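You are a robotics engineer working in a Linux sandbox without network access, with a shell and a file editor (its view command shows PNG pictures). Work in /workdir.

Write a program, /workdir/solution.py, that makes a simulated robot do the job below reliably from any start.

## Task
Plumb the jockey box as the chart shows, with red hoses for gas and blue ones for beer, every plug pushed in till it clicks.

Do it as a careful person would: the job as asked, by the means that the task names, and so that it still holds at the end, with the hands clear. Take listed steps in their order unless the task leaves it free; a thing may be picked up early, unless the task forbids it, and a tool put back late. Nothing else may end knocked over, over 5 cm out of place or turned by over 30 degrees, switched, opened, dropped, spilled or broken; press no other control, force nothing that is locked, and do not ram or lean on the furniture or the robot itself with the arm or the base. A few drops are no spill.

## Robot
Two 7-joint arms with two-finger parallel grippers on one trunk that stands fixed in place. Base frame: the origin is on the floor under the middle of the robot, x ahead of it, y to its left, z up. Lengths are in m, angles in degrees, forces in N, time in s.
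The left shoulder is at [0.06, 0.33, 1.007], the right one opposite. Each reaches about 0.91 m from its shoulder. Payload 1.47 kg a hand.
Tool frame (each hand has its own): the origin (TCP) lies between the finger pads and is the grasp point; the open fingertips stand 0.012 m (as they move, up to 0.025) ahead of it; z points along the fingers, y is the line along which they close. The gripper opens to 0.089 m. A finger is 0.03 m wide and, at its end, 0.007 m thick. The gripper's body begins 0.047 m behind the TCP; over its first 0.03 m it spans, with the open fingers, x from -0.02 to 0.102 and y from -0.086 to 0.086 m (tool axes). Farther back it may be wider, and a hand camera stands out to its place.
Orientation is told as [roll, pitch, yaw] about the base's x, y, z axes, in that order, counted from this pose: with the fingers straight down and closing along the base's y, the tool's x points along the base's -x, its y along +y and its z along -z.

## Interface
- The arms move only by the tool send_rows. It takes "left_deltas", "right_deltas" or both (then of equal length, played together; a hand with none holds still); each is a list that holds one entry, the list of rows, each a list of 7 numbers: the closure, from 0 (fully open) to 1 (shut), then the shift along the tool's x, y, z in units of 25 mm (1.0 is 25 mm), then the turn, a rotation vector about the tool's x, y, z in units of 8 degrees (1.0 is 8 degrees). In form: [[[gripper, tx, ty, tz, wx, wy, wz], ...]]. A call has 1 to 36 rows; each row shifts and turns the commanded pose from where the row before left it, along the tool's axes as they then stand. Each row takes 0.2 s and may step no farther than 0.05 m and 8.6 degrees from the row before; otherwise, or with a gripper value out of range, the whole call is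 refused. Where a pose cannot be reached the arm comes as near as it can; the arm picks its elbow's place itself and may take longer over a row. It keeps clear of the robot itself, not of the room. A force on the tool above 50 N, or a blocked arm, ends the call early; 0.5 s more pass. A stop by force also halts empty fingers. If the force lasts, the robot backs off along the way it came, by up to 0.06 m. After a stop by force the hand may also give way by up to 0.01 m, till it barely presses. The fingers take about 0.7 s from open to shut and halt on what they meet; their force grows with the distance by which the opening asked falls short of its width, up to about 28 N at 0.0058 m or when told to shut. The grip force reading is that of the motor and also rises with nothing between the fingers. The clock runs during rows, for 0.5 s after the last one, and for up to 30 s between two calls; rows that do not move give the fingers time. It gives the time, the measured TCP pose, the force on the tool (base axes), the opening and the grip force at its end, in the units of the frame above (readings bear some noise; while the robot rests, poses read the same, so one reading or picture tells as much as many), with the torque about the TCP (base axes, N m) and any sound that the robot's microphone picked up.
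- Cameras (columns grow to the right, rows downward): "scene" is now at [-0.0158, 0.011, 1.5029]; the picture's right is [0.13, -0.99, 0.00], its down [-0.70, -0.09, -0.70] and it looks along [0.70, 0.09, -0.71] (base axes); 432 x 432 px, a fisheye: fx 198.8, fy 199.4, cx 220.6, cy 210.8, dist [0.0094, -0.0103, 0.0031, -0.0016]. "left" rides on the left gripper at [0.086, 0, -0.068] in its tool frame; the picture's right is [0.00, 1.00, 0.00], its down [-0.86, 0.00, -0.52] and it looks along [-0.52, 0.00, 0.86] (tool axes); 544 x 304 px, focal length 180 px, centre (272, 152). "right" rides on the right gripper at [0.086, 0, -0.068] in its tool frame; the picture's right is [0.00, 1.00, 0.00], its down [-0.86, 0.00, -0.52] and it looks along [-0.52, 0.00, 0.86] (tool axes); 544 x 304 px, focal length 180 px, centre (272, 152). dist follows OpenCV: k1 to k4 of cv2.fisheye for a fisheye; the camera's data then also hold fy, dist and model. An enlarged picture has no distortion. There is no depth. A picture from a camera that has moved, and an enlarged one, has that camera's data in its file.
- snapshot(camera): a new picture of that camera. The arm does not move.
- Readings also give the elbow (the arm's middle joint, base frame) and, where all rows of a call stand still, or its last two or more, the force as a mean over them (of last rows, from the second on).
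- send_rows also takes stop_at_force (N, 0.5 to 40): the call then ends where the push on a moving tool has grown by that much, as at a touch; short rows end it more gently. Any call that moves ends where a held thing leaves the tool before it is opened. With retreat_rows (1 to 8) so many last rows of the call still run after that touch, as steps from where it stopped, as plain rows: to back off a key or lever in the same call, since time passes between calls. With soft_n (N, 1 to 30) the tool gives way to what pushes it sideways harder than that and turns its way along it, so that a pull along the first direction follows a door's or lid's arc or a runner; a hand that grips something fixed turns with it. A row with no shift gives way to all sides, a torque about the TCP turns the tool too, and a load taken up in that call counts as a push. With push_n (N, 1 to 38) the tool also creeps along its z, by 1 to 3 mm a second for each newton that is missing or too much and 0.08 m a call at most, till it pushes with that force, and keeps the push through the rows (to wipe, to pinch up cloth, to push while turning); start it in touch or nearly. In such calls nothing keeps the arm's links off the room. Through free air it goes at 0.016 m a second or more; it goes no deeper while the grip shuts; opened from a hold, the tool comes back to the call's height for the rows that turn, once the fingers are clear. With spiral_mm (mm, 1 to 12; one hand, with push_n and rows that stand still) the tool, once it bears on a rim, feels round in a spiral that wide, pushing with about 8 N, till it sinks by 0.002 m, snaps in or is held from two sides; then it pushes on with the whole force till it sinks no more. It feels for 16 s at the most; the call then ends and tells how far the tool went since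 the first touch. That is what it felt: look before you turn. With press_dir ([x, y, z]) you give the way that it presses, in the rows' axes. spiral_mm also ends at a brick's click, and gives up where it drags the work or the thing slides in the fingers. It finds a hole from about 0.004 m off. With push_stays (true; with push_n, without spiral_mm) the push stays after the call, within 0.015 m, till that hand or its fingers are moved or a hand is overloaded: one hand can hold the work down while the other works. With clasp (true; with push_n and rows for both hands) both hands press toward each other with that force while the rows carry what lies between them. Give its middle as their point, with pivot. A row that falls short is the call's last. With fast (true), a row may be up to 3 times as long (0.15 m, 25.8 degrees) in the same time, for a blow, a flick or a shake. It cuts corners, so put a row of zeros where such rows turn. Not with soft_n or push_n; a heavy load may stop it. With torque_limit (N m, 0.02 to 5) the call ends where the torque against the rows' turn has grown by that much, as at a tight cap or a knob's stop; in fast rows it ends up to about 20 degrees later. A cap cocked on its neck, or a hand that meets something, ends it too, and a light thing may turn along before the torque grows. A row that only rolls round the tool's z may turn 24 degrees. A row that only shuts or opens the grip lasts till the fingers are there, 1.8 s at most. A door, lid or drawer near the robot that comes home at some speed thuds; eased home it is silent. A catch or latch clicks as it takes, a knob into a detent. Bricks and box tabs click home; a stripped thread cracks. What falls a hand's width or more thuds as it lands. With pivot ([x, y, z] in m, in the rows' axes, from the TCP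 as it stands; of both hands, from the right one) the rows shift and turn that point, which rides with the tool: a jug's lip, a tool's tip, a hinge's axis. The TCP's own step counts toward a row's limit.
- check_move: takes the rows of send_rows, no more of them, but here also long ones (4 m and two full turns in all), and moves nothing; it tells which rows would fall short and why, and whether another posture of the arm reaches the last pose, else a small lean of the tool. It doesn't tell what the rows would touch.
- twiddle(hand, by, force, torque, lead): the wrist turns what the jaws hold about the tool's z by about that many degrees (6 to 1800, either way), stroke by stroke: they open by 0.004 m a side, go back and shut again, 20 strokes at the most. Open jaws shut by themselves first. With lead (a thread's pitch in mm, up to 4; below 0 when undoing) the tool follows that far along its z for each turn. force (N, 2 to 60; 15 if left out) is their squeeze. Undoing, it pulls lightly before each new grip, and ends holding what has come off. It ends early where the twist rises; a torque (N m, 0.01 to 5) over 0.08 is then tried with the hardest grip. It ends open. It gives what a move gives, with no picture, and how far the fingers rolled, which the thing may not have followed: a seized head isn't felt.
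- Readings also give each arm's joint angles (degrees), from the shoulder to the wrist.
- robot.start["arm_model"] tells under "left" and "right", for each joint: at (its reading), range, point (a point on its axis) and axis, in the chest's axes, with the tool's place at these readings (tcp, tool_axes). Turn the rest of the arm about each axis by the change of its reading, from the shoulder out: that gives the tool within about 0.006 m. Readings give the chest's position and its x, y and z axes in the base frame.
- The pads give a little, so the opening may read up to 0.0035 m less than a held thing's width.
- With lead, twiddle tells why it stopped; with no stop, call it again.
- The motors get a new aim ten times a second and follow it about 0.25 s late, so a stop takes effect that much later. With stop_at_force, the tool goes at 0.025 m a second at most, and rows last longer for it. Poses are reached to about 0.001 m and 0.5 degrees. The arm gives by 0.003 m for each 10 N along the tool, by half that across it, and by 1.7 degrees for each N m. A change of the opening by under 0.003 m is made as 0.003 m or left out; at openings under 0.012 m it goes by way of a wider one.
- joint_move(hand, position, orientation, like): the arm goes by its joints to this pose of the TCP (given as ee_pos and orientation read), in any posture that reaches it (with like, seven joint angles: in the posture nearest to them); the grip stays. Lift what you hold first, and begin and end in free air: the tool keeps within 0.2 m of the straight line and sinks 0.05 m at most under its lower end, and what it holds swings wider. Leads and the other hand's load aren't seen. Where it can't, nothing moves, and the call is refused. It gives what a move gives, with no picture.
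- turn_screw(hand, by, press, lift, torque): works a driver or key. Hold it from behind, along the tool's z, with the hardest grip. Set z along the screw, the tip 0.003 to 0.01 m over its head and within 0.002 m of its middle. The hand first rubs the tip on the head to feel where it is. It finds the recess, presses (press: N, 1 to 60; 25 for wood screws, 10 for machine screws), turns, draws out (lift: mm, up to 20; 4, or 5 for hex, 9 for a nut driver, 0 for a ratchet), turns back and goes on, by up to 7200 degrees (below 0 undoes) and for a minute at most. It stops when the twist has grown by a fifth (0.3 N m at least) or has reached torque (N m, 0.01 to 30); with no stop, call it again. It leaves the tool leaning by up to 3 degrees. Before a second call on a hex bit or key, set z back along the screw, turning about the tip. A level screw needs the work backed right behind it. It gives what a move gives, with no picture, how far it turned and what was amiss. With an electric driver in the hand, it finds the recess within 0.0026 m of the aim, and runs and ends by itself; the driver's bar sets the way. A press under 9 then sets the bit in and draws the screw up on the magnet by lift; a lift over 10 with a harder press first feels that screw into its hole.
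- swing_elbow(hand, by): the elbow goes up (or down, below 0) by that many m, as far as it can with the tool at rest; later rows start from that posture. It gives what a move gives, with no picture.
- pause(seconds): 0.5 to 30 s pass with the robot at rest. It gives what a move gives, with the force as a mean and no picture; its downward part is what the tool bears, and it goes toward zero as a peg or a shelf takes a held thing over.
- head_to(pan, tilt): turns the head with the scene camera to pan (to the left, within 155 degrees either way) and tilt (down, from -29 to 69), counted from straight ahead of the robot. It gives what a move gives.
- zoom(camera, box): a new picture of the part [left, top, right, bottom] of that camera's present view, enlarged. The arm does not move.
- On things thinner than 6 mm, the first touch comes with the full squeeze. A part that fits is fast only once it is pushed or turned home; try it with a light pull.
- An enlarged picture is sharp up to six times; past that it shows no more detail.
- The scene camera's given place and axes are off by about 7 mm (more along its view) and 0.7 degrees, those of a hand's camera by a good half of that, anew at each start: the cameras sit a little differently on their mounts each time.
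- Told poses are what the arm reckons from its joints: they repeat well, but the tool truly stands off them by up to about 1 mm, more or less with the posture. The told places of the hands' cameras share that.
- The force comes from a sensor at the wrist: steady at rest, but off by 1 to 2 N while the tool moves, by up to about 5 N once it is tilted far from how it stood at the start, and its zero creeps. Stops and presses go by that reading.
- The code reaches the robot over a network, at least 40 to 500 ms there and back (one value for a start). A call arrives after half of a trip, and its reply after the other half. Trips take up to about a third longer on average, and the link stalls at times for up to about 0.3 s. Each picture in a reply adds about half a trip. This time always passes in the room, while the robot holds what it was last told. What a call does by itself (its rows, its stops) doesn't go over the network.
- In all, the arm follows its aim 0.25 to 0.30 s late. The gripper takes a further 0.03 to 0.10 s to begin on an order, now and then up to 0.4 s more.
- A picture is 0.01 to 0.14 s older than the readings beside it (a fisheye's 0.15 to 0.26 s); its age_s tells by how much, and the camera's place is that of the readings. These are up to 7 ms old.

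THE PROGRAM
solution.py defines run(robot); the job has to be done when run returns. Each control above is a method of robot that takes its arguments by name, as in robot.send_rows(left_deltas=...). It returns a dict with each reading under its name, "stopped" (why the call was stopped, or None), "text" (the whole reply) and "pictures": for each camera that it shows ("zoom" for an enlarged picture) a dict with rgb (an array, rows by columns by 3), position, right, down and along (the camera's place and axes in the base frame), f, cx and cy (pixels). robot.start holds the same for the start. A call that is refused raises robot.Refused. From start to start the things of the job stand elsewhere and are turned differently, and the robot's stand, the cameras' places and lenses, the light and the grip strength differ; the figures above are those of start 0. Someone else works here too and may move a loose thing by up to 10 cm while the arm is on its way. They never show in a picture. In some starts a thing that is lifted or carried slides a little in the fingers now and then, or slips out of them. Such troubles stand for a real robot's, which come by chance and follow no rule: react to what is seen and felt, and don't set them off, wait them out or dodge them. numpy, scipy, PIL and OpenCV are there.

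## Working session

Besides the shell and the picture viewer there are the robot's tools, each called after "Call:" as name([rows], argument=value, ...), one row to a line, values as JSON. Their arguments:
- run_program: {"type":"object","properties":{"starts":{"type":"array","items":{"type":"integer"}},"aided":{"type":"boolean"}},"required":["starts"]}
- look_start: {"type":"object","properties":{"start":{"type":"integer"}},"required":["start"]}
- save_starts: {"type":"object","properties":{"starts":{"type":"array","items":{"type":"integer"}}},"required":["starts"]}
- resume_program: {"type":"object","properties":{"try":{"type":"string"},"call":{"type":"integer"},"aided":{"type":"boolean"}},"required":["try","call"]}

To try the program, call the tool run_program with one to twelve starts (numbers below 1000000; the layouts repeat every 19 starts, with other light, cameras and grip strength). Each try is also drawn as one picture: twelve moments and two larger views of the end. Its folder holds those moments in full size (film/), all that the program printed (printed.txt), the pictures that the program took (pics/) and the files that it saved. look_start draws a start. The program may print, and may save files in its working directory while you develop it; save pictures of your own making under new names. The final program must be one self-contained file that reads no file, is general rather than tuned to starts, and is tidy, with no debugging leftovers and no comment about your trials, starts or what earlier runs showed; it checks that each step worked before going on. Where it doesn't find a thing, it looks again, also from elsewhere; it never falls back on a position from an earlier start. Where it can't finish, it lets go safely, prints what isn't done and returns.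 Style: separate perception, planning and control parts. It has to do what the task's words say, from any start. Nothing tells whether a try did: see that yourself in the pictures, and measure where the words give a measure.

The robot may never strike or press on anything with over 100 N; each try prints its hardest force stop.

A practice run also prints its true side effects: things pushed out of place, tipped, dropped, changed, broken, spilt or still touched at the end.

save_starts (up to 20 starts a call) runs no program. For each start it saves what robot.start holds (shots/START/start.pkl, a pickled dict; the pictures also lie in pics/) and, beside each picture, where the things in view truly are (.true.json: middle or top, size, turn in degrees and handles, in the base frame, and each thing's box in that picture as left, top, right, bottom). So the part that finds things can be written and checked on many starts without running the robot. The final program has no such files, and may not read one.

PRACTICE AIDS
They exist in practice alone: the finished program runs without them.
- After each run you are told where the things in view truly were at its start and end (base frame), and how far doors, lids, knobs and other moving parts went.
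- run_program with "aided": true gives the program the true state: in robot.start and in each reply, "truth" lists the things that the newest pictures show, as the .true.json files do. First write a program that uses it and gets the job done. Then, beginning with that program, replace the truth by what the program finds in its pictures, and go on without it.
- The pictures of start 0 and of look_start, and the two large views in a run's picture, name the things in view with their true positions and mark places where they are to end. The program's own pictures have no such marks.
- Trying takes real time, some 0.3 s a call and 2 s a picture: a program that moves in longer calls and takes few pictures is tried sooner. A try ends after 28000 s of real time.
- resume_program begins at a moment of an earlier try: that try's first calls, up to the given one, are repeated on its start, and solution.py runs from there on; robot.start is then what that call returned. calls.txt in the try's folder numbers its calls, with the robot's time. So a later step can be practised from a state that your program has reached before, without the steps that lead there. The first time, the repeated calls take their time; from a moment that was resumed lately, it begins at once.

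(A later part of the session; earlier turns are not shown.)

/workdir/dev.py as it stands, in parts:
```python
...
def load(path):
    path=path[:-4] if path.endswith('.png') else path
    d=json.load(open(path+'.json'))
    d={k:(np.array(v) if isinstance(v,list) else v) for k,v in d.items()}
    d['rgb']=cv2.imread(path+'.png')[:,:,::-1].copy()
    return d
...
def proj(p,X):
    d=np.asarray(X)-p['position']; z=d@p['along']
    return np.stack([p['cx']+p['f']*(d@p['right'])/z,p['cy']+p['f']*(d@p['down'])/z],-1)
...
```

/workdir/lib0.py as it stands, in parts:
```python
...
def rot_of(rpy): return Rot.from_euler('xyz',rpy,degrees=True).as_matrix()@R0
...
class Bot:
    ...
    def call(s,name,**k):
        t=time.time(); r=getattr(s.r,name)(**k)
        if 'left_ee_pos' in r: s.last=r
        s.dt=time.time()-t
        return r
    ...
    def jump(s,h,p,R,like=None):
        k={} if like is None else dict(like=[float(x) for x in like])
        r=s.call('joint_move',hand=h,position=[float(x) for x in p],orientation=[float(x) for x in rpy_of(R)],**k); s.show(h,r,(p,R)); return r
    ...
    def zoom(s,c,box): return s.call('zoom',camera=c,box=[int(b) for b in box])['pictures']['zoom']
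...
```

View /workdir/v/a.png

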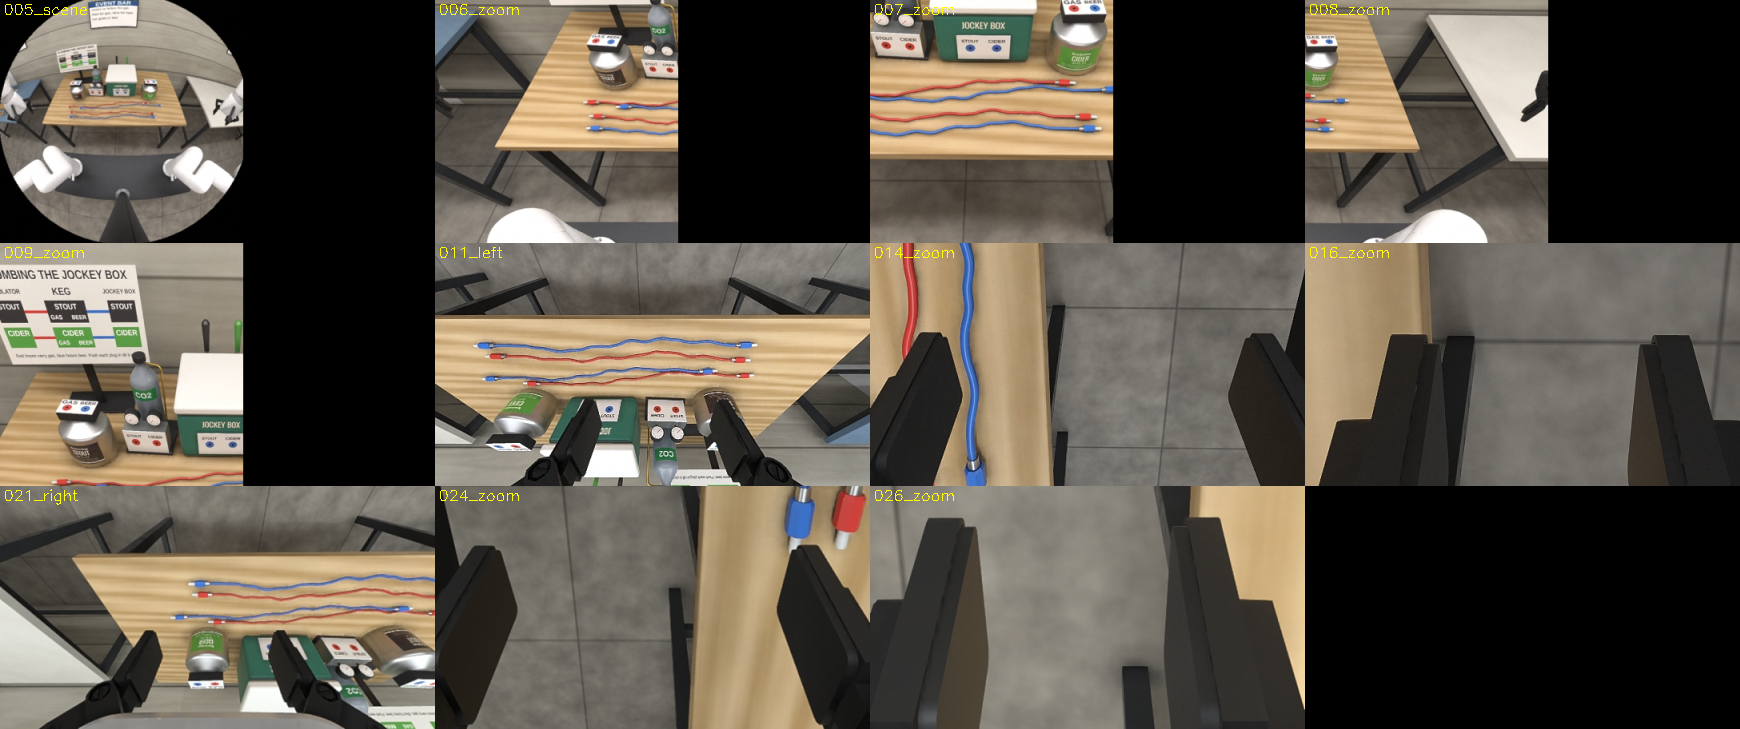

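```bash
cd /workdir; cat > exp.py <<'E'
import pickle
def run(robot):
    b=Bot(robot); b.show=lambda *a:None
    log={'start':{k:v for k,v in robot.start.items() if k!='pictures'},'tiles':[]}
    for h,s in(('left',1),('right',-1)):
        b.jump(h,[0.20,0.55*s,1.15],rot_of([0,0,45*s]),like=[40,-65,-30,130,-30,110,-115])
    b.call('head_to',pan=0,tilt=57)
    b.call('pause',seconds=0.5)
    c=robot.start['pictures']['scene']
    def px(x,y):
        r=np.hypot(x,y)+1e-9; t=np.arctan(r); t=t*(1+sum(k*t**(2*i+2) for i,k in enumerate(c['dist'])))
        return c['cx']+c['f']*t*x/r, c['cy']+c['fy']*t*y/r
    for y in (-0.31,0.13):
        for x in (-0.88,-0.44,0,0.44,0.88):
            h=0.23
            l=px(x-h,y)[0];r_=px(x+h,y)[0];t=px(x,y-h)[1];bo=px(x,y+h)[1]
            r=b.call('zoom',camera='scene',box=[round(l),round(t),round(r_),round(bo)])
            log['tiles'].append(dict(r['pictures']['zoom'],truth=r.get('truth'),want=(x,y)))
    log['chart']=b.zoom('scene',[110,60,230,180])
    pickle.dump(log,open('log.pkl','wb'))
E
cat lib0.py exp.py > solution.py
```

```text
(no output)
```

Call:
run_program(starts=[22,23,24,25,26,27,28,29,30,31], aided=true)

```text
start 22: the program ran to its end; ended at 9 s after 15 calls; force stops 0; side effects: none; picture: runs/008_start22/film.png
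truly, at the start (base frame, m): blue hose middle [0.45, -0.151, 0.746]; blue hose plug middle [0.383, 0.187, 0.748], turned -166.0 degrees; blue hose plug middle [0.518, -0.488, 0.748], turned 10.0 degrees; red hose middle [0.48, -0.036, 0.749]; red hose plug middle [0.523, 0.29, 0.749], turned -113.0 degrees; red hose plug middle [0.54, -0.37, 0.748], turned -149.0 degrees; blue hose middle [0.466, 0.008, 0.744]; blue hose plug middle [0.463, 0.354, 0.748], turned -173.0 degrees; blue hose plug middle [0.467, -0.337, 0.748], turned -172.0 degrees; red hose middle [0.505, 0.041, 0.744]; red hose plug middle [0.508, 0.381, 0.748], turned 167.0 degrees; red hose plug middle [0.516, -0.301, 0.749], turned 6.0 degrees; small cider keg middle [0.615, -0.325, 0.823], turned -90.0 degrees
truly, at the end (base frame, m): blue hose middle [0.45, -0.151, 0.746]; blue hose plug middle [0.383, 0.187, 0.748], turned -166.0 degrees; blue hose plug middle [0.518, -0.488, 0.748], turned 10.0 degrees; red hose middle [0.48, -0.036, 0.749]; red hose plug middle [0.523, 0.29, 0.749], turned -113.0 degrees; red hose plug middle [0.54, -0.37, 0.748], turned -149.0 degrees; blue hose middle [0.466, 0.008, 0.744]; blue hose plug middle [0.463, 0.354, 0.748], turned -173.0 degrees; blue hose plug middle [0.467, -0.337, 0.748], turned -172.0 degrees; red hose middle [0.505, 0.041, 0.744]; red hose plug middle [0.508, 0.381, 0.748], turned 167.0 degrees; red hose plug middle [0.516, -0.301, 0.749], turned 6.0 degrees

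start 23: the program ran to its end; ended at 14 s after 15 calls; force stops 0; side effects: none; picture: runs/008_start23/film.png
truly, at the start (base frame, m): blue hose middle [0.254, -0.181, 0.744]; blue hose plug middle [0.276, 0.153, 0.748], turned 142.0 degrees; blue hose plug middle [0.275, -0.52, 0.748], turned -3.0 degrees; red hose middle [0.327, -0.075, 0.746]; red hose plug middle [0.309, 0.261, 0.748], turned 169.0 degrees; red hose plug middle [0.208, -0.375, 0.749], turned -132.0 degrees; blue hose middle [0.439, -0.229, 0.747]; blue hose plug middle [0.442, 0.11, 0.748], turned 180.0 degrees; blue hose plug middle [0.424, -0.565, 0.748], turned -17.0 degrees; red hose middle [0.405, -0.064, 0.744]; red hose plug middle [0.399, 0.281, 0.748], turned -175.0 degrees; red hose plug middle [0.415, -0.409, 0.748], turned -165.0 degrees; twin gas regulator middle [0.566, 0.055, 0.873], turned -81.0 degrees; small stout keg middle [0.515, 0.23, 0.823], turned -90.0 degrees
truly, at the end (base frame, m): blue hose middle [0.254, -0.181, 0.744]; blue hose plug middle [0.276, 0.153, 0.748], turned 142.0 degrees; blue hose plug middle [0.275, -0.52, 0.748], turned -3.0 degrees; red hose middle [0.327, -0.075, 0.746]; red hose plug middle [0.309, 0.261, 0.748], turned 169.0 degrees; red hose plug middle [0.208, -0.375, 0.749], turned -132.0 degrees; blue hose middle [0.439, -0.229, 0.747]; blue hose plug middle [0.442, 0.11, 0.748], turned 180.0 degrees; blue hose plug middle [0.424, -0.565, 0.748], turned -17.0 degrees; red hose middle [0.405, -0.064, 0.744]; red hose plug middle [0.399, 0.281, 0.748], turned -175.0 degrees; red hose plug middle [0.415, -0.409, 0.748], turned -165.0 degrees

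start 24: the program ran to its end; ended at 9 s after 15 calls; force stops 0; side effects: none; picture: runs/008_start24/film.png
truly, at the start (base frame, m): blue hose middle [0.424, -0.164, 0.744]; blue hose plug middle [0.359, 0.172, 0.748], turned -158.0 degrees; blue hose plug middle [0.492, -0.5, 0.748], turned -162.0 degrees; red hose middle [0.441, 0.119, 0.747]; red hose plug middle [0.496, 0.457, 0.748], turned 166.0 degrees; red hose plug middle [0.353, -0.204, 0.749], turned -124.0 degrees; blue hose middle [0.504, -0.123, 0.744]; blue hose plug middle [0.459, 0.216, 0.748], turned 132.0 degrees; blue hose plug middle [0.579, -0.459, 0.748], turned 25.0 degrees; red hose middle [0.45, -0.032, 0.748]; red hose plug middle [0.483, 0.291, 0.748], turned -180.0 degrees; red hose plug middle [0.259, -0.249, 0.707], turned -140.0 degrees
truly, at the end (base frame, m): blue hose middle [0.424, -0.164, 0.744]; blue hose plug middle [0.359, 0.172, 0.748], turned -158.0 degrees; blue hose plug middle [0.492, -0.5, 0.748], turned -162.0 degrees; red hose middle [0.441, 0.119, 0.747]; red hose plug middle [0.496, 0.457, 0.748], turned 166.0 degrees; red hose plug middle [0.353, -0.204, 0.749], turned -124.0 degrees; blue hose middle [0.504, -0.123, 0.744]; blue hose plug middle [0.459, 0.216, 0.748], turned 132.0 degrees; blue hose plug middle [0.579, -0.459, 0.748], turned 25.0 degrees; red hose middle [0.45, -0.032, 0.748]; red hose plug middle [0.483, 0.291, 0.748], turned -180.0 degrees; red hose plug middle [0.259, -0.249, 0.707], turned -140.0 degrees

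start 25: the program ran to its end; ended at 8 s after 15 calls; force stops 0; side effects: none; picture: runs/008_start25/film.png
truly, at the start (base frame, m): blue hose middle [0.57, -0.147, 0.744]; blue hose plug middle [0.561, 0.199, 0.748], turned -171.0 degrees; blue hose plug middle [0.582, -0.493, 0.748], turned 8.0 degrees; red hose middle [0.434, 0.03, 0.744]; red hose plug middle [0.397, 0.373, 0.748], turned 166.0 degrees; red hose plug middle [0.449, -0.313, 0.748], turned 137.0 degrees; blue hose middle [0.488, -0.118, 0.746]; blue hose plug middle [0.509, 0.227, 0.749], turned -95.0 degrees; blue hose plug middle [0.468, -0.463, 0.748], turned 44.0 degrees; red hose middle [0.517, 0.05, 0.744]; red hose plug middle [0.47, 0.392, 0.748], turned -160.0 degrees; red hose plug middle [0.562, -0.293, 0.748], turned -164.0 degrees
truly, at the end (base frame, m): blue hose middle [0.57, -0.147, 0.744]; blue hose plug middle [0.561, 0.199, 0.748], turned -171.0 degrees; blue hose plug middle [0.582, -0.493, 0.748], turned 8.0 degrees; red hose middle [0.434, 0.03, 0.744]; red hose plug middle [0.397, 0.373, 0.748], turned 166.0 degrees; red hose plug middle [0.449, -0.313, 0.748], turned 137.0 degrees; blue hose middle [0.488, -0.118, 0.746]; blue hose plug middle [0.509, 0.227, 0.749], turned -95.0 degrees; blue hose plug middle [0.468, -0.463, 0.748], turned 44.0 degrees; red hose middle [0.517, 0.05, 0.744]; red hose plug middle [0.47, 0.392, 0.748], turned -160.0 degrees; red hose plug middle [0.562, -0.293, 0.748], turned -164.0 degrees

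start 26: the program ran to its end; ended at 9 s after 15 calls; force stops 0; side effects: none; picture: runs/008_start26/film.png
truly, at the start (base frame, m): blue hose middle [0.435, -0.003, 0.744]; blue hose plug middle [0.401, 0.342, 0.748], turned 173.0 degrees; blue hose plug middle [0.467, -0.346, 0.748], turned -174.0 degrees; red hose middle [0.475, 0.15, 0.744]; red hose plug middle [0.47, 0.495, 0.748], turned 166.0 degrees; red hose plug middle [0.483, -0.196, 0.748], turned 157.0 degrees; blue hose middle [0.508, 0.038, 0.744]; blue hose plug middle [0.499, 0.384, 0.748], turned -180.0 degrees; blue hose plug middle [0.515, -0.307, 0.748], turned 178.0 degrees; red hose middle [0.542, 0.129, 0.744]; red hose plug middle [0.542, 0.474, 0.748], turned 178.0 degrees; red hose plug middle [0.543, -0.217, 0.748], turned 178.0 degrees
truly, at the end (base frame, m): blue hose middle [0.435, -0.003, 0.744]; blue hose plug middle [0.401, 0.342, 0.748], turned 173.0 degrees; blue hose plug middle [0.467, -0.346, 0.748], turned -174.0 degrees; red hose middle [0.475, 0.15, 0.744]; red hose plug middle [0.47, 0.495, 0.748], turned 166.0 degrees; red hose plug middle [0.483, -0.196, 0.748], turned 157.0 degrees; blue hose middle [0.508, 0.038, 0.744]; blue hose plug middle [0.499, 0.384, 0.748], turned -180.0 degrees; blue hose plug middle [0.515, -0.307, 0.748], turned 178.0 degrees; red hose middle [0.542, 0.129, 0.744]; red hose plug middle [0.542, 0.474, 0.748], turned 178.0 degrees; red hose plug middle [0.543, -0.217, 0.748], turned 178.0 degrees

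start 27: the program ran to its end; ended at 7 s after 15 calls; force stops 0; side effects: none; picture: runs/008_start27/film.png
truly, at the start (base frame, m): blue hose middle [0.269, -0.063, 0.744]; blue hose plug middle [0.249, 0.283, 0.748], turned -179.0 degrees; blue hose plug middle [0.287, -0.407, 0.748], turned 179.0 degrees; red hose middle [0.343, 0.139, 0.748]; red hose plug middle [0.355, 0.476, 0.748], turned 167.0 degrees; red hose plug middle [0.363, -0.201, 0.749], turned -92.0 degrees; blue hose middle [0.367, -0.083, 0.744]; blue hose plug middle [0.372, 0.261, 0.748], turned -178.0 degrees; blue hose plug middle [0.359, -0.426, 0.748], turned -159.0 degrees; red hose middle [0.395, -0.01, 0.744]; red hose plug middle [0.39, 0.335, 0.748], turned 178.0 degrees; red hose plug middle [0.399, -0.356, 0.748], turned 179.0 degrees; twin gas regulator middle [0.551, 0.149, 0.873], turned -90.0 degrees; small cider keg middle [0.535, -0.317, 0.823], turned -93.0 degrees; small stout keg middle [0.521, 0.338, 0.823], turned -72.0 degrees; jockey box middle [0.687, -0.085, 0.874], turned -91.0 degrees
truly, at the end (base frame, m): blue hose middle [0.269, -0.063, 0.744]; blue hose plug middle [0.249, 0.283, 0.748], turned -179.0 degrees; blue hose plug middle [0.287, -0.407, 0.748], turned 179.0 degrees; red hose middle [0.343, 0.139, 0.748]; red hose plug middle [0.355, 0.476, 0.748], turned 167.0 degrees; red hose plug middle [0.363, -0.201, 0.749], turned -92.0 degrees; blue hose middle [0.367, -0.083, 0.744]; blue hose plug middle [0.372, 0.261, 0.748], turned -178.0 degrees; blue hose plug middle [0.359, -0.426, 0.748], turned -159.0 degrees; red hose middle [0.395, -0.01, 0.744]; red hose plug middle [0.39, 0.335, 0.748], turned 178.0 degrees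; red hose plug middle [0.399, -0.356, 0.748], turned 179.0 degrees

start 28: the program ran to its end; ended at 11 s after 15 calls; force stops 0; side effects: none; picture: runs/008_start28/film.png
truly, at the start (base frame, m): blue hose middle [0.262, -0.126, 0.744]; blue hose plug middle [0.283, 0.219, 0.748], turned 175.0 degrees; blue hose plug middle [0.24, -0.47, 0.748], turned 173.0 degrees; red hose middle [0.325, 0.025, 0.744]; red hose plug middle [0.318, 0.371, 0.748], turned 179.0 degrees; red hose plug middle [0.332, -0.32, 0.748], turned 179.0 degrees; blue hose middle [0.379, -0.092, 0.744]; blue hose plug middle [0.358, 0.253, 0.748], turned -166.0 degrees; blue hose plug middle [0.4, -0.436, 0.748], turned -155.0 degrees; red hose middle [0.431, 0.028, 0.744]; red hose plug middle [0.411, 0.368, 0.748], turned 179.0 degrees; red hose plug middle [0.46, -0.312, 0.748], turned 128.0 degrees; twin gas regulator middle [0.604, 0.111, 0.873], turned -88.0 degrees; small stout keg middle [0.543, 0.289, 0.823], turned -85.0 degrees; small cider keg middle [0.528, -0.375, 0.823], turned -93.0 degrees; jockey box middle [0.656, -0.139, 0.874], turned -94.0 degrees
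truly, at the end (base frame, m): blue hose middle [0.262, -0.126, 0.744]; blue hose plug middle [0.283, 0.219, 0.748], turned 175.0 degrees; blue hose plug middle [0.24, -0.47, 0.748], turned 173.0 degrees; red hose middle [0.325, 0.025, 0.744]; red hose plug middle [0.318, 0.371, 0.748], turned 179.0 degrees; red hose plug middle [0.332, -0.32, 0.748], turned 179.0 degrees; blue hose middle [0.379, -0.092, 0.744]; blue hose plug middle [0.358, 0.253, 0.748], turned -166.0 degrees; blue hose plug middle [0.4, -0.436, 0.748], turned -155.0 degrees; red hose middle [0.431, 0.028, 0.744]; red hose plug middle [0.411, 0.368, 0.748], turned 179.0 degrees; red hose plug middle [0.46, -0.312, 0.748], turned 128.0 degrees

start 29: the program ran to its end; ended at 9 s after 15 calls; force stops 0; side effects: none; picture: runs/008_start29/film.png
truly, at the start (base frame, m): blue hose middle [0.28, -0.073, 0.744]; blue hose plug middle [0.272, 0.273, 0.748], turned 173.0 degrees; blue hose plug middle [0.286, -0.418, 0.748], turned 150.0 degrees; red hose middle [0.359, 0.052, 0.744]; red hose plug middle [0.388, 0.396, 0.748], turned 159.0 degrees; red hose plug middle [0.321, -0.291, 0.748], turned 60.0 degrees; blue hose middle [0.36, -0.239, 0.748]; blue hose plug middle [0.397, 0.071, 0.749], turned -120.0 degrees; blue hose plug middle [0.402, -0.566, 0.748], turned -14.0 degrees; red hose middle [0.399, 0.004, 0.748]; red hose plug middle [0.437, 0.345, 0.748], turned 159.0 degrees; red hose plug middle [0.301, -0.322, 0.75], turned -106.0 degrees; twin gas regulator middle [0.578, 0.046, 0.873], turned -93.0 degrees
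truly, at the end (base frame, m): blue hose middle [0.28, -0.073, 0.744]; blue hose plug middle [0.272, 0.273, 0.748], turned 173.0 degrees; blue hose plug middle [0.286, -0.418, 0.748], turned 150.0 degrees; red hose middle [0.359, 0.052, 0.744]; red hose plug middle [0.388, 0.396, 0.748], turned 159.0 degrees; red hose plug middle [0.321, -0.291, 0.748], turned 60.0 degrees; blue hose middle [0.36, -0.239, 0.748]; blue hose plug middle [0.397, 0.071, 0.749], turned -120.0 degrees; blue hose plug middle [0.402, -0.566, 0.748], turned -14.0 degrees; red hose middle [0.399, 0.004, 0.748]; red hose plug middle [0.437, 0.345, 0.748], turned 159.0 degrees; red hose plug middle [0.301, -0.322, 0.75], turned -106.0 degrees

start 30: the program ran to its end; ended at 11 s after 15 calls; force stops 0; side effects: none; picture: runs/008_start30/film.png
truly, at the start (base frame, m): blue hose middle [0.295, -0.036, 0.744]; blue hose plug middle [0.287, 0.31, 0.748], turned 165.0 degrees; blue hose plug middle [0.309, -0.382, 0.748], turned 154.0 degrees; red hose middle [0.353, 0.048, 0.746]; red hose plug middle [0.339, 0.385, 0.748], turned 160.0 degrees; red hose plug middle [0.317, -0.282, 0.748], turned 48.0 degrees; blue hose middle [0.333, -0.136, 0.748]; blue hose plug middle [0.358, 0.198, 0.748], turned 145.0 degrees; blue hose plug middle [0.353, -0.475, 0.748], turned 2.0 degrees; red hose middle [0.404, 0.047, 0.744]; red hose plug middle [0.419, 0.392, 0.748], turned 175.0 degrees; red hose plug middle [0.389, -0.299, 0.748], turned 173.0 degrees; twin gas regulator middle [0.578, 0.152, 0.873], turned -90.0 degrees; small stout keg middle [0.534, 0.341, 0.823], turned -74.0 degrees; jockey box middle [0.673, -0.087, 0.874], turned -94.0 degrees; small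 cider keg middle [0.53, -0.325, 0.823], turned -83.0 degrees
truly, at the end (base frame, m): blue hose middle [0.295, -0.036, 0.744]; blue hose plug middle [0.287, 0.31, 0.748], turned 165.0 degrees; blue hose plug middle [0.309, -0.382, 0.748], turned 154.0 degrees; red hose middle [0.353, 0.048, 0.746]; red hose plug middle [0.339, 0.385, 0.748], turned 160.0 degrees; red hose plug middle [0.317, -0.282, 0.748], turned 48.0 degrees; blue hose middle [0.333, -0.136, 0.748]; blue hose plug middle [0.358, 0.198, 0.748], turned 145.0 degrees; blue hose plug middle [0.353, -0.475, 0.748], turned 2.0 degrees; red hose middle [0.404, 0.047, 0.744]; red hose plug middle [0.419, 0.392, 0.748], turned 175.0 degrees; red hose plug middle [0.389, -0.299, 0.748], turned 173.0 degrees

start 31: the program ran to its end; ended at 12 s after 15 calls; force stops 0; side effects: none; picture: runs/008_start31/film.png
truly, at the start (base frame, m): blue hose middle [0.417, 0.048, 0.746]; blue hose plug middle [0.437, 0.394, 0.748], turned -124.0 degrees; blue hose plug middle [0.392, -0.298, 0.748], turned -172.0 degrees; red hose middle [0.423, 0.016, 0.744]; red hose plug middle [0.38, 0.357, 0.748], turned -163.0 degrees; red hose plug middle [0.464, -0.325, 0.748], turned -167.0 degrees; blue hose middle [0.502, 0.105, 0.744]; blue hose plug middle [0.503, 0.451, 0.748], turned 178.0 degrees; blue hose plug middle [0.5, -0.24, 0.748], turned 175.0 degrees; red hose middle [0.617, 0.197, 0.744]; red hose plug middle [0.658, 0.534, 0.748], turned 93.0 degrees; red hose plug middle [0.589, -0.144, 0.748], turned 173.0 degrees
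truly, at the end (base frame, m): blue hose middle [0.417, 0.048, 0.746]; blue hose plug middle [0.437, 0.394, 0.748], turned -124.0 degrees; blue hose plug middle [0.392, -0.298, 0.748], turned -172.0 degrees; red hose middle [0.423, 0.016, 0.744]; red hose plug middle [0.38, 0.357, 0.748], turned -163.0 degrees; red hose plug middle [0.464, -0.325, 0.748], turned -167.0 degrees; blue hose middle [0.502, 0.105, 0.744]; blue hose plug middle [0.503, 0.451, 0.748], turned 178.0 degrees; blue hose plug middle [0.5, -0.24, 0.748], turned 175.0 degrees; red hose middle [0.617, 0.197, 0.744]; red hose plug middle [0.658, 0.534, 0.748], turned 93.0 degrees; red hose plug middle [0.589, -0.144, 0.748], turned 173.0 degrees
```

Call:
run_program(starts=[32,33,34,35,36,37,38,39,40], aided=true)

```text
start 32: the program ran to its end; ended at 10 s after 15 calls; force stops 0; side effects: none; picture: runs/009_start32/film.png
truly, at the start (base frame, m): blue hose middle [0.288, -0.192, 0.744]; blue hose plug middle [0.265, 0.153, 0.748], turned -178.0 degrees; blue hose plug middle [0.308, -0.537, 0.748], turned -180.0 degrees; red hose middle [0.334, 0.018, 0.744]; red hose plug middle [0.329, 0.364, 0.748], turned 174.0 degrees; red hose plug middle [0.34, -0.328, 0.748], turned 142.0 degrees; blue hose middle [0.383, -0.17, 0.744]; blue hose plug middle [0.36, 0.175, 0.748], turned 52.0 degrees; blue hose plug middle [0.391, -0.513, 0.748], turned 127.0 degrees; red hose middle [0.413, -0.13, 0.746]; red hose plug middle [0.401, 0.208, 0.748], turned -157.0 degrees; red hose plug middle [0.338, -0.464, 0.748], turned 170.0 degrees; twin gas regulator middle [0.577, 0.053, 0.873], turned -83.0 degrees; small cider keg middle [0.515, -0.425, 0.823], turned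 -90.0 degrees; small stout keg middle [0.515, 0.23, 0.823], turned -90.0 degrees
truly, at the end (base frame, m): blue hose middle [0.288, -0.192, 0.744]; blue hose plug middle [0.308, -0.537, 0.748], turned -180.0 degrees; red hose middle [0.334, 0.018, 0.744]; red hose plug middle [0.329, 0.364, 0.748], turned 174.0 degrees; red hose plug middle [0.34, -0.328, 0.748], turned 142.0 degrees; blue hose middle [0.383, -0.17, 0.744]; blue hose plug middle [0.36, 0.175, 0.748], turned 52.0 degrees; blue hose plug middle [0.391, -0.513, 0.748], turned 127.0 degrees; red hose middle [0.413, -0.13, 0.746]; red hose plug middle [0.401, 0.208, 0.748], turned -157.0 degrees; red hose plug middle [0.338, -0.464, 0.748], turned 170.0 degrees

start 33: the program ran to its end; ended at 8 s after 15 calls; force stops 0; side effects: none; picture: runs/009_start33/film.png
truly, at the start (base frame, m): blue hose middle [0.334, -0.092, 0.744]; blue hose plug middle [0.314, 0.254, 0.748], turned -179.0 degrees; blue hose plug middle [0.35, -0.437, 0.748], turned 179.0 degrees; red hose middle [0.371, 0.06, 0.744]; red hose plug middle [0.369, 0.405, 0.748], turned 178.0 degrees; red hose plug middle [0.373, -0.286, 0.748], turned 178.0 degrees; blue hose middle [0.531, -0.109, 0.744]; blue hose plug middle [0.494, 0.235, 0.748], turned 177.0 degrees; blue hose plug middle [0.565, -0.452, 0.748], turned 9.0 degrees; red hose middle [0.469, 0.061, 0.744]; red hose plug middle [0.485, 0.406, 0.748], turned 175.0 degrees; red hose plug middle [0.454, -0.284, 0.748], turned 175.0 degrees; small cider keg middle [0.577, -0.266, 0.829], turned -92.0 degrees; twin gas regulator middle [0.614, 0.211, 0.873], turned -89.0 degrees; jockey box middle [0.711, -0.03, 0.874], turned -87.0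 degrees
truly, at the end (base frame, m): blue hose middle [0.334, -0.092, 0.744]; blue hose plug middle [0.314, 0.254, 0.748], turned -179.0 degrees; blue hose plug middle [0.35, -0.437, 0.748], turned 179.0 degrees; red hose middle [0.371, 0.06, 0.744]; red hose plug middle [0.369, 0.405, 0.748], turned 178.0 degrees; red hose plug middle [0.373, -0.286, 0.748], turned 178.0 degrees; blue hose middle [0.531, -0.109, 0.744]; blue hose plug middle [0.494, 0.235, 0.748], turned 177.0 degrees; blue hose plug middle [0.565, -0.452, 0.748], turned 9.0 degrees; red hose middle [0.469, 0.061, 0.744]; red hose plug middle [0.485, 0.406, 0.748], turned 175.0 degrees; red hose plug middle [0.454, -0.284, 0.748], turned 175.0 degrees

start 34: the program ran to its end; ended at 9 s after 15 calls; force stops 0; side effects: none; picture: runs/009_start34/film.png
truly, at the start (base frame, m): blue hose middle [0.326, -0.138, 0.745]; blue hose plug middle [0.295, 0.207, 0.748], turned 158.0 degrees; blue hose plug middle [0.368, -0.481, 0.749], turned -28.0 degrees; red hose middle [0.376, -0.032, 0.746]; red hose plug middle [0.359, 0.311, 0.748], turned -168.0 degrees; red hose plug middle [0.393, -0.375, 0.748], turned -3.0 degrees; blue hose middle [0.373, -0.239, 0.744]; blue hose plug middle [0.423, 0.1, 0.748], turned 158.0 degrees; blue hose plug middle [0.329, -0.579, 0.748], turned 175.0 degrees; red hose middle [0.467, 0.022, 0.744]; red hose plug middle [0.482, 0.367, 0.748], turned 175.0 degrees; red hose plug middle [0.453, -0.324, 0.748], turned 175.0 degrees; twin gas regulator middle [0.608, 0.056, 0.873], turned -91.0 degrees
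truly, at the end (base frame, m): blue hose middle [0.326, -0.138, 0.745]; blue hose plug middle [0.295, 0.207, 0.748], turned 158.0 degrees; blue hose plug middle [0.368, -0.481, 0.749], turned -28.0 degrees; red hose middle [0.376, -0.032, 0.746]; red hose plug middle [0.359, 0.311, 0.748], turned -168.0 degrees; red hose plug middle [0.393, -0.375, 0.748], turned -3.0 degrees; blue hose middle [0.373, -0.239, 0.744]; blue hose plug middle [0.423, 0.1, 0.748], turned 158.0 degrees; blue hose plug middle [0.329, -0.579, 0.748], turned 175.0 degrees; red hose middle [0.467, 0.022, 0.744]; red hose plug middle [0.482, 0.367, 0.748], turned 175.0 degrees; red hose plug middle [0.453, -0.324, 0.748], turned 175.0 degrees

start 35: the program ran to its end; ended at 9 s after 15 calls; force stops 0; side effects: none; picture: runs/009_start35/film.png
truly, at the start (base frame, m): blue hose middle [0.407, 0.032, 0.746]; blue hose plug middle [0.405, 0.359, 0.748], turned -36.0 degrees; blue hose plug middle [0.45, -0.297, 0.748], turned 81.0 degrees; red hose middle [0.446, 0.095, 0.744]; red hose plug middle [0.491, 0.436, 0.748], turned 165.0 degrees; red hose plug middle [0.392, -0.244, 0.748], turned -176.0 degrees; blue hose middle [0.489, -0.053, 0.744]; blue hose plug middle [0.489, 0.293, 0.748], turned 178.0 degrees; blue hose plug middle [0.487, -0.398, 0.748], turned 176.0 degrees; red hose middle [0.537, 0.053, 0.744]; red hose plug middle [0.54, 0.398, 0.748], turned 177.0 degrees; red hose plug middle [0.534, -0.293, 0.748], turned 177.0 degrees
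truly, at the end (base frame, m): blue hose middle [0.407, 0.032, 0.746]; blue hose plug middle [0.405, 0.359, 0.748], turned -36.0 degrees; blue hose plug middle [0.45, -0.297, 0.748], turned 81.0 degrees; red hose middle [0.446, 0.095, 0.744]; red hose plug middle [0.491, 0.436, 0.748], turned 165.0 degrees; red hose plug middle [0.392, -0.244, 0.748], turned -176.0 degrees; blue hose middle [0.489, -0.053, 0.744]; blue hose plug middle [0.489, 0.293, 0.748], turned 178.0 degrees; blue hose plug middle [0.487, -0.398, 0.748], turned 176.0 degrees; red hose middle [0.537, 0.053, 0.744]; red hose plug middle [0.54, 0.398, 0.748], turned 177.0 degrees; red hose plug middle [0.534, -0.293, 0.748], turned 177.0 degrees

start 36: the program ran to its end; ended at 8 s after 15 calls; force stops 0; side effects: none; picture: runs/009_start36/film.png
truly, at the start (base frame, m): blue hose middle [0.305, -0.047, 0.744]; blue hose plug middle [0.314, 0.299, 0.748], turned 177.0 degrees; blue hose plug middle [0.294, -0.392, 0.748], turned 175.0 degrees; red hose middle [0.395, 0.162, 0.746]; red hose plug middle [0.375, 0.501, 0.748], turned -18.0 degrees; red hose plug middle [0.448, -0.177, 0.748], turned 160.0 degrees; blue hose middle [0.374, 0.022, 0.744]; blue hose plug middle [0.4, 0.364, 0.748], turned -175.0 degrees; blue hose plug middle [0.368, -0.323, 0.748], turned -146.0 degrees; red hose middle [0.454, 0.051, 0.744]; red hose plug middle [0.444, 0.397, 0.748], turned 179.0 degrees; red hose plug middle [0.464, -0.294, 0.748], turned 179.0 degrees; twin gas regulator middle [0.634, 0.194, 0.873], turned -99.0 degrees; small stout keg middle [0.575, 0.373, 0.823], turned -92.0 degrees
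truly, at the end (base frame, m): blue hose middle [0.305, -0.047, 0.744]; blue hose plug middle [0.314, 0.299, 0.748], turned 177.0 degrees; blue hose plug middle [0.294, -0.392, 0.748], turned 175.0 degrees; red hose middle [0.395, 0.162, 0.746]; red hose plug middle [0.375, 0.501, 0.748], turned -18.0 degrees; red hose plug middle [0.448, -0.177, 0.748], turned 160.0 degrees; blue hose middle [0.374, 0.022, 0.744]; blue hose plug middle [0.4, 0.364, 0.748], turned -175.0 degrees; blue hose plug middle [0.368, -0.323, 0.748], turned -146.0 degrees; red hose middle [0.454, 0.051, 0.744]; red hose plug middle [0.444, 0.397, 0.748], turned 179.0 degrees; red hose plug middle [0.464, -0.294, 0.748], turned 179.0 degrees

start 37: the program ran to its end; ended at 8 s after 15 calls; force stops 0; side effects: none; picture: runs/009_start37/film.png
truly, at the start (base frame, m): blue hose middle [0.297, 0.017, 0.744]; blue hose plug middle [0.288, 0.363, 0.748], turned 180.0 degrees; blue hose plug middle [0.303, -0.328, 0.748], turned 177.0 degrees; red hose middle [0.361, 0.264, 0.746]; red hose plug middle [0.388, 0.609, 0.748], turned 148.0 degrees; red hose plug middle [0.355, -0.082, 0.748], turned -151.0 degrees; blue hose middle [0.349, 0.061, 0.744]; blue hose plug middle [0.345, 0.407, 0.748], turned 170.0 degrees; blue hose plug middle [0.351, -0.284, 0.748], turned -173.0 degrees; red hose middle [0.403, 0.089, 0.744]; red hose plug middle [0.391, 0.432, 0.748], turned 119.0 degrees; red hose plug middle [0.408, -0.255, 0.748], turned 174.0 degrees; twin gas regulator middle [0.575, 0.25, 0.873], turned -85.0 degrees; small stout keg middle [0.515, 0.422, 0.823], turned -91.0 degrees; small cider keg middle [0.52, -0.234, 0.823], turned -95.0 degrees
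truly, at the end (base frame, m): blue hose middle [0.297, 0.017, 0.744]; blue hose plug middle [0.288, 0.363, 0.748], turned 180.0 degrees; blue hose plug middle [0.303, -0.328, 0.748], turned 177.0 degrees; red hose middle [0.361, 0.264, 0.746]; red hose plug middle [0.388, 0.609, 0.748], turned 148.0 degrees; red hose plug middle [0.355, -0.082, 0.748], turned -151.0 degrees; blue hose middle [0.349, 0.061, 0.744]; blue hose plug middle [0.345, 0.407, 0.748], turned 170.0 degrees; blue hose plug middle [0.351, -0.284, 0.748], turned -173.0 degrees; red hose middle [0.403, 0.089, 0.744]; red hose plug middle [0.391, 0.432, 0.748], turned 119.0 degrees; red hose plug middle [0.408, -0.255, 0.748], turned 174.0 degrees

start 38: the program ran to its end; ended at 11 s after 15 calls; force stops 0; side effects: none; picture: runs/009_start38/film.png
truly, at the start (base frame, m): blue hose middle [0.47, 0.097, 0.744]; blue hose plug middle [0.468, 0.443, 0.748], turned 178.0 degrees; blue hose plug middle [0.469, -0.248, 0.748], turned 176.0 degrees; red hose middle [0.511, 0.102, 0.744]; red hose plug middle [0.518, 0.448, 0.748], turned 176.0 degrees; red hose plug middle [0.505, -0.243, 0.748], turned 177.0 degrees; blue hose middle [0.579, 0.021, 0.744]; blue hose plug middle [0.562, 0.366, 0.748], turned 176.0 degrees; blue hose plug middle [0.595, -0.324, 0.748], turned 127.0 degrees; red hose middle [0.6, 0.141, 0.744]; red hose plug middle [0.581, 0.486, 0.748], turned 166.0 degrees; red hose plug middle [0.617, -0.204, 0.748], turned 129.0 degrees
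truly, at the end (base frame, m): blue hose middle [0.47, 0.097, 0.744]; blue hose plug middle [0.468, 0.443, 0.748], turned 178.0 degrees; blue hose plug middle [0.469, -0.248, 0.748], turned 176.0 degrees; red hose middle [0.511, 0.102, 0.744]; red hose plug middle [0.518, 0.448, 0.748], turned 176.0 degrees; red hose plug middle [0.505, -0.243, 0.748], turned 177.0 degrees; blue hose middle [0.579, 0.021, 0.744]; blue hose plug middle [0.562, 0.366, 0.748], turned 176.0 degrees; blue hose plug middle [0.595, -0.324, 0.748], turned 127.0 degrees; red hose middle [0.6, 0.141, 0.744]; red hose plug middle [0.581, 0.486, 0.748], turned 166.0 degrees; red hose plug middle [0.617, -0.204, 0.748], turned 129.0 degrees

start 39: the program ran to its end; ended at 7 s after 15 calls; force stops 0; side effects: none; picture: runs/009_start39/film.png
truly, at the start (base frame, m): blue hose middle [0.447, -0.043, 0.744]; blue hose plug middle [0.499, 0.298, 0.748], turned -174.0 degrees; blue hose plug middle [0.393, -0.384, 0.748], turned -172.0 degrees; red hose middle [0.457, 0.243, 0.744]; red hose plug middle [0.532, 0.582, 0.748], turned 152.0 degrees; red hose plug middle [0.392, -0.098, 0.748], turned 167.0 degrees; blue hose middle [0.364, 0.047, 0.744]; blue hose plug middle [0.419, 0.388, 0.748], turned 169.0 degrees; blue hose plug middle [0.308, -0.294, 0.748], turned 167.0 degrees; red hose middle [0.473, 0.157, 0.746]; red hose plug middle [0.446, 0.497, 0.748], turned -35.0 degrees; red hose plug middle [0.471, -0.182, 0.748], turned 174.0 degrees; small cider keg middle [0.576, -0.23, 0.823], turned -88.0 degrees
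truly, at the end (base frame, m): blue hose middle [0.447, -0.043, 0.744]; blue hose plug middle [0.499, 0.298, 0.748], turned -174.0 degrees; blue hose plug middle [0.393, -0.384, 0.748], turned -172.0 degrees; red hose middle [0.457, 0.243, 0.744]; red hose plug middle [0.532, 0.582, 0.748], turned 152.0 degrees; red hose plug middle [0.392, -0.098, 0.748], turned 167.0 degrees; blue hose middle [0.364, 0.047, 0.744]; blue hose plug middle [0.419, 0.388, 0.748], turned 169.0 degrees; blue hose plug middle [0.308, -0.294, 0.748], turned 167.0 degrees; red hose middle [0.473, 0.157, 0.746]; red hose plug middle [0.446, 0.497, 0.748], turned -35.0 degrees; red hose plug middle [0.471, -0.182, 0.748], turned 174.0 degrees

start 40: the program ran to its end; ended at 13 s after 15 calls; force stops 0; side effects: none; picture: runs/009_start40/film.png
truly, at the start (base frame, m): blue hose middle [0.357, -0.087, 0.744]; blue hose plug middle [0.347, 0.259, 0.748], turned 180.0 degrees; blue hose plug middle [0.365, -0.432, 0.748], turned 177.0 degrees; red hose middle [0.396, 0.034, 0.744]; red hose plug middle [0.369, 0.379, 0.748], turned -178.0 degrees; red hose plug middle [0.424, -0.31, 0.748], turned -178.0 degrees; blue hose middle [0.496, -0.144, 0.746]; blue hose plug middle [0.518, 0.194, 0.748], turned -91.0 degrees; blue hose plug middle [0.497, -0.482, 0.748], turned -155.0 degrees; red hose middle [0.478, 0.038, 0.746]; red hose plug middle [0.475, 0.383, 0.748], turned -166.0 degrees; red hose plug middle [0.491, -0.307, 0.748], turned -154.0 degrees
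truly, at the end (base frame, m): blue hose middle [0.357, -0.087, 0.744]; blue hose plug middle [0.347, 0.259, 0.748], turned 180.0 degrees; blue hose plug middle [0.365, -0.432, 0.748], turned 177.0 degrees; red hose middle [0.396, 0.034, 0.744]; red hose plug middle [0.369, 0.379, 0.748], turned -178.0 degrees; red hose plug middle [0.424, -0.31, 0.748], turned -178.0 degrees; blue hose middle [0.496, -0.144, 0.746]; blue hose plug middle [0.518, 0.194, 0.748], turned -91.0 degrees; blue hose plug middle [0.497, -0.482, 0.748], turned -155.0 degrees; red hose middle [0.478, 0.038, 0.746]; red hose plug middle [0.475, 0.383, 0.748], turned -166.0 degrees; red hose plug middle [0.491, -0.307, 0.748], turned -154.0 degrees
```

```bash
cd /workdir; cat > ds.py <<'E'
import pickle,glob,numpy as np,cv2
def logs():
    out={}
    for f in sorted(glob.glob('/workdir/runs/00[89]_start*/log.pkl')):
        s=int(f.split('start')[1].split('/')[0]); out[s]=pickle.load(open(f,'rb'))
    return out
E
python3 - <<'E'
from ds import *; from dev import *
L=logs()
for t in L[22]['tiles']: print(t['want'],t['f'],round((216-t['cx'])/t['f'],3),round((216-t['cy'])/t['f'],3),round(216/t['f'],3))
def ortho(tiles,z=0.745,res=0.002):
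    xs=np.arange(0.72,0.14,-res);ys=np.arange(0.72,-0.68,-res)
    X=np.stack([*np.meshgrid(xs,ys,indexing='ij'),np.full((len(xs),len(ys)),z)],-1)
    acc=np.zeros(X.shape);w=np.zeros(X.shape[:2])+1e-6
    for t in tiles:
        uv=proj(t,X).astype(np.float32)
        ww=np.clip(np.minimum(uv,431-uv).min(-1),0,10)
        acc+=cv2.remap(cv2.blur(t['rgb'],(2,2)),uv[...,0],uv[...,1],cv2.INTER_LINEAR)*ww[...,None];w+=ww
    return (acc/w[...,None]).astype(np.uint8)
ims=[]
for s in (24,22,27,29,31,33,28,37):
    a=ortho(L[s]['tiles'])[:,:,::-1].copy();cv2.putText(a,f'{s} ({s%19})',(5,20),0,0.7,(0,255,255),2);ims.append(a)
cv2.imwrite('v/a.png',np.vstack([np.hstack(ims[i:i+2]) for i in range(0,8,2)]))
ch=[cv2.resize(L[s]['chart']['rgb'][40:330,:,::-1],None,fx=.65,fy=.65,interpolation=cv2.INTER_AREA) for s in L]; ch.append(ch[0]*0)
cv2.imwrite('v/b.png',np.vstack([np.hstack(ch[i:i+5]) for i in range(0,20,5)]))
E
```

```text
(-0.88, -0.31) 781.0 -0.911 -0.337 0.277
(-0.44, -0.31) 849.2 -0.456 -0.327 0.254
(0, -0.31) 890.5 -0.0 -0.314 0.243
(0.44, -0.31) 847.1 0.462 -0.328 0.255
(0.88, -0.31) 782.9 0.91 -0.337 0.276
(-0.88, 0.13) 852.5 -0.901 0.142 0.253
(-0.44, 0.13) 875.1 -0.453 0.14 0.247
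(0, 0.13) 911.3 -0.0 0.133 0.237
(0.44, 0.13) 875.1 0.455 0.14 0.247
(0.88, 0.13) 853.7 0.9 0.141 0.253
```

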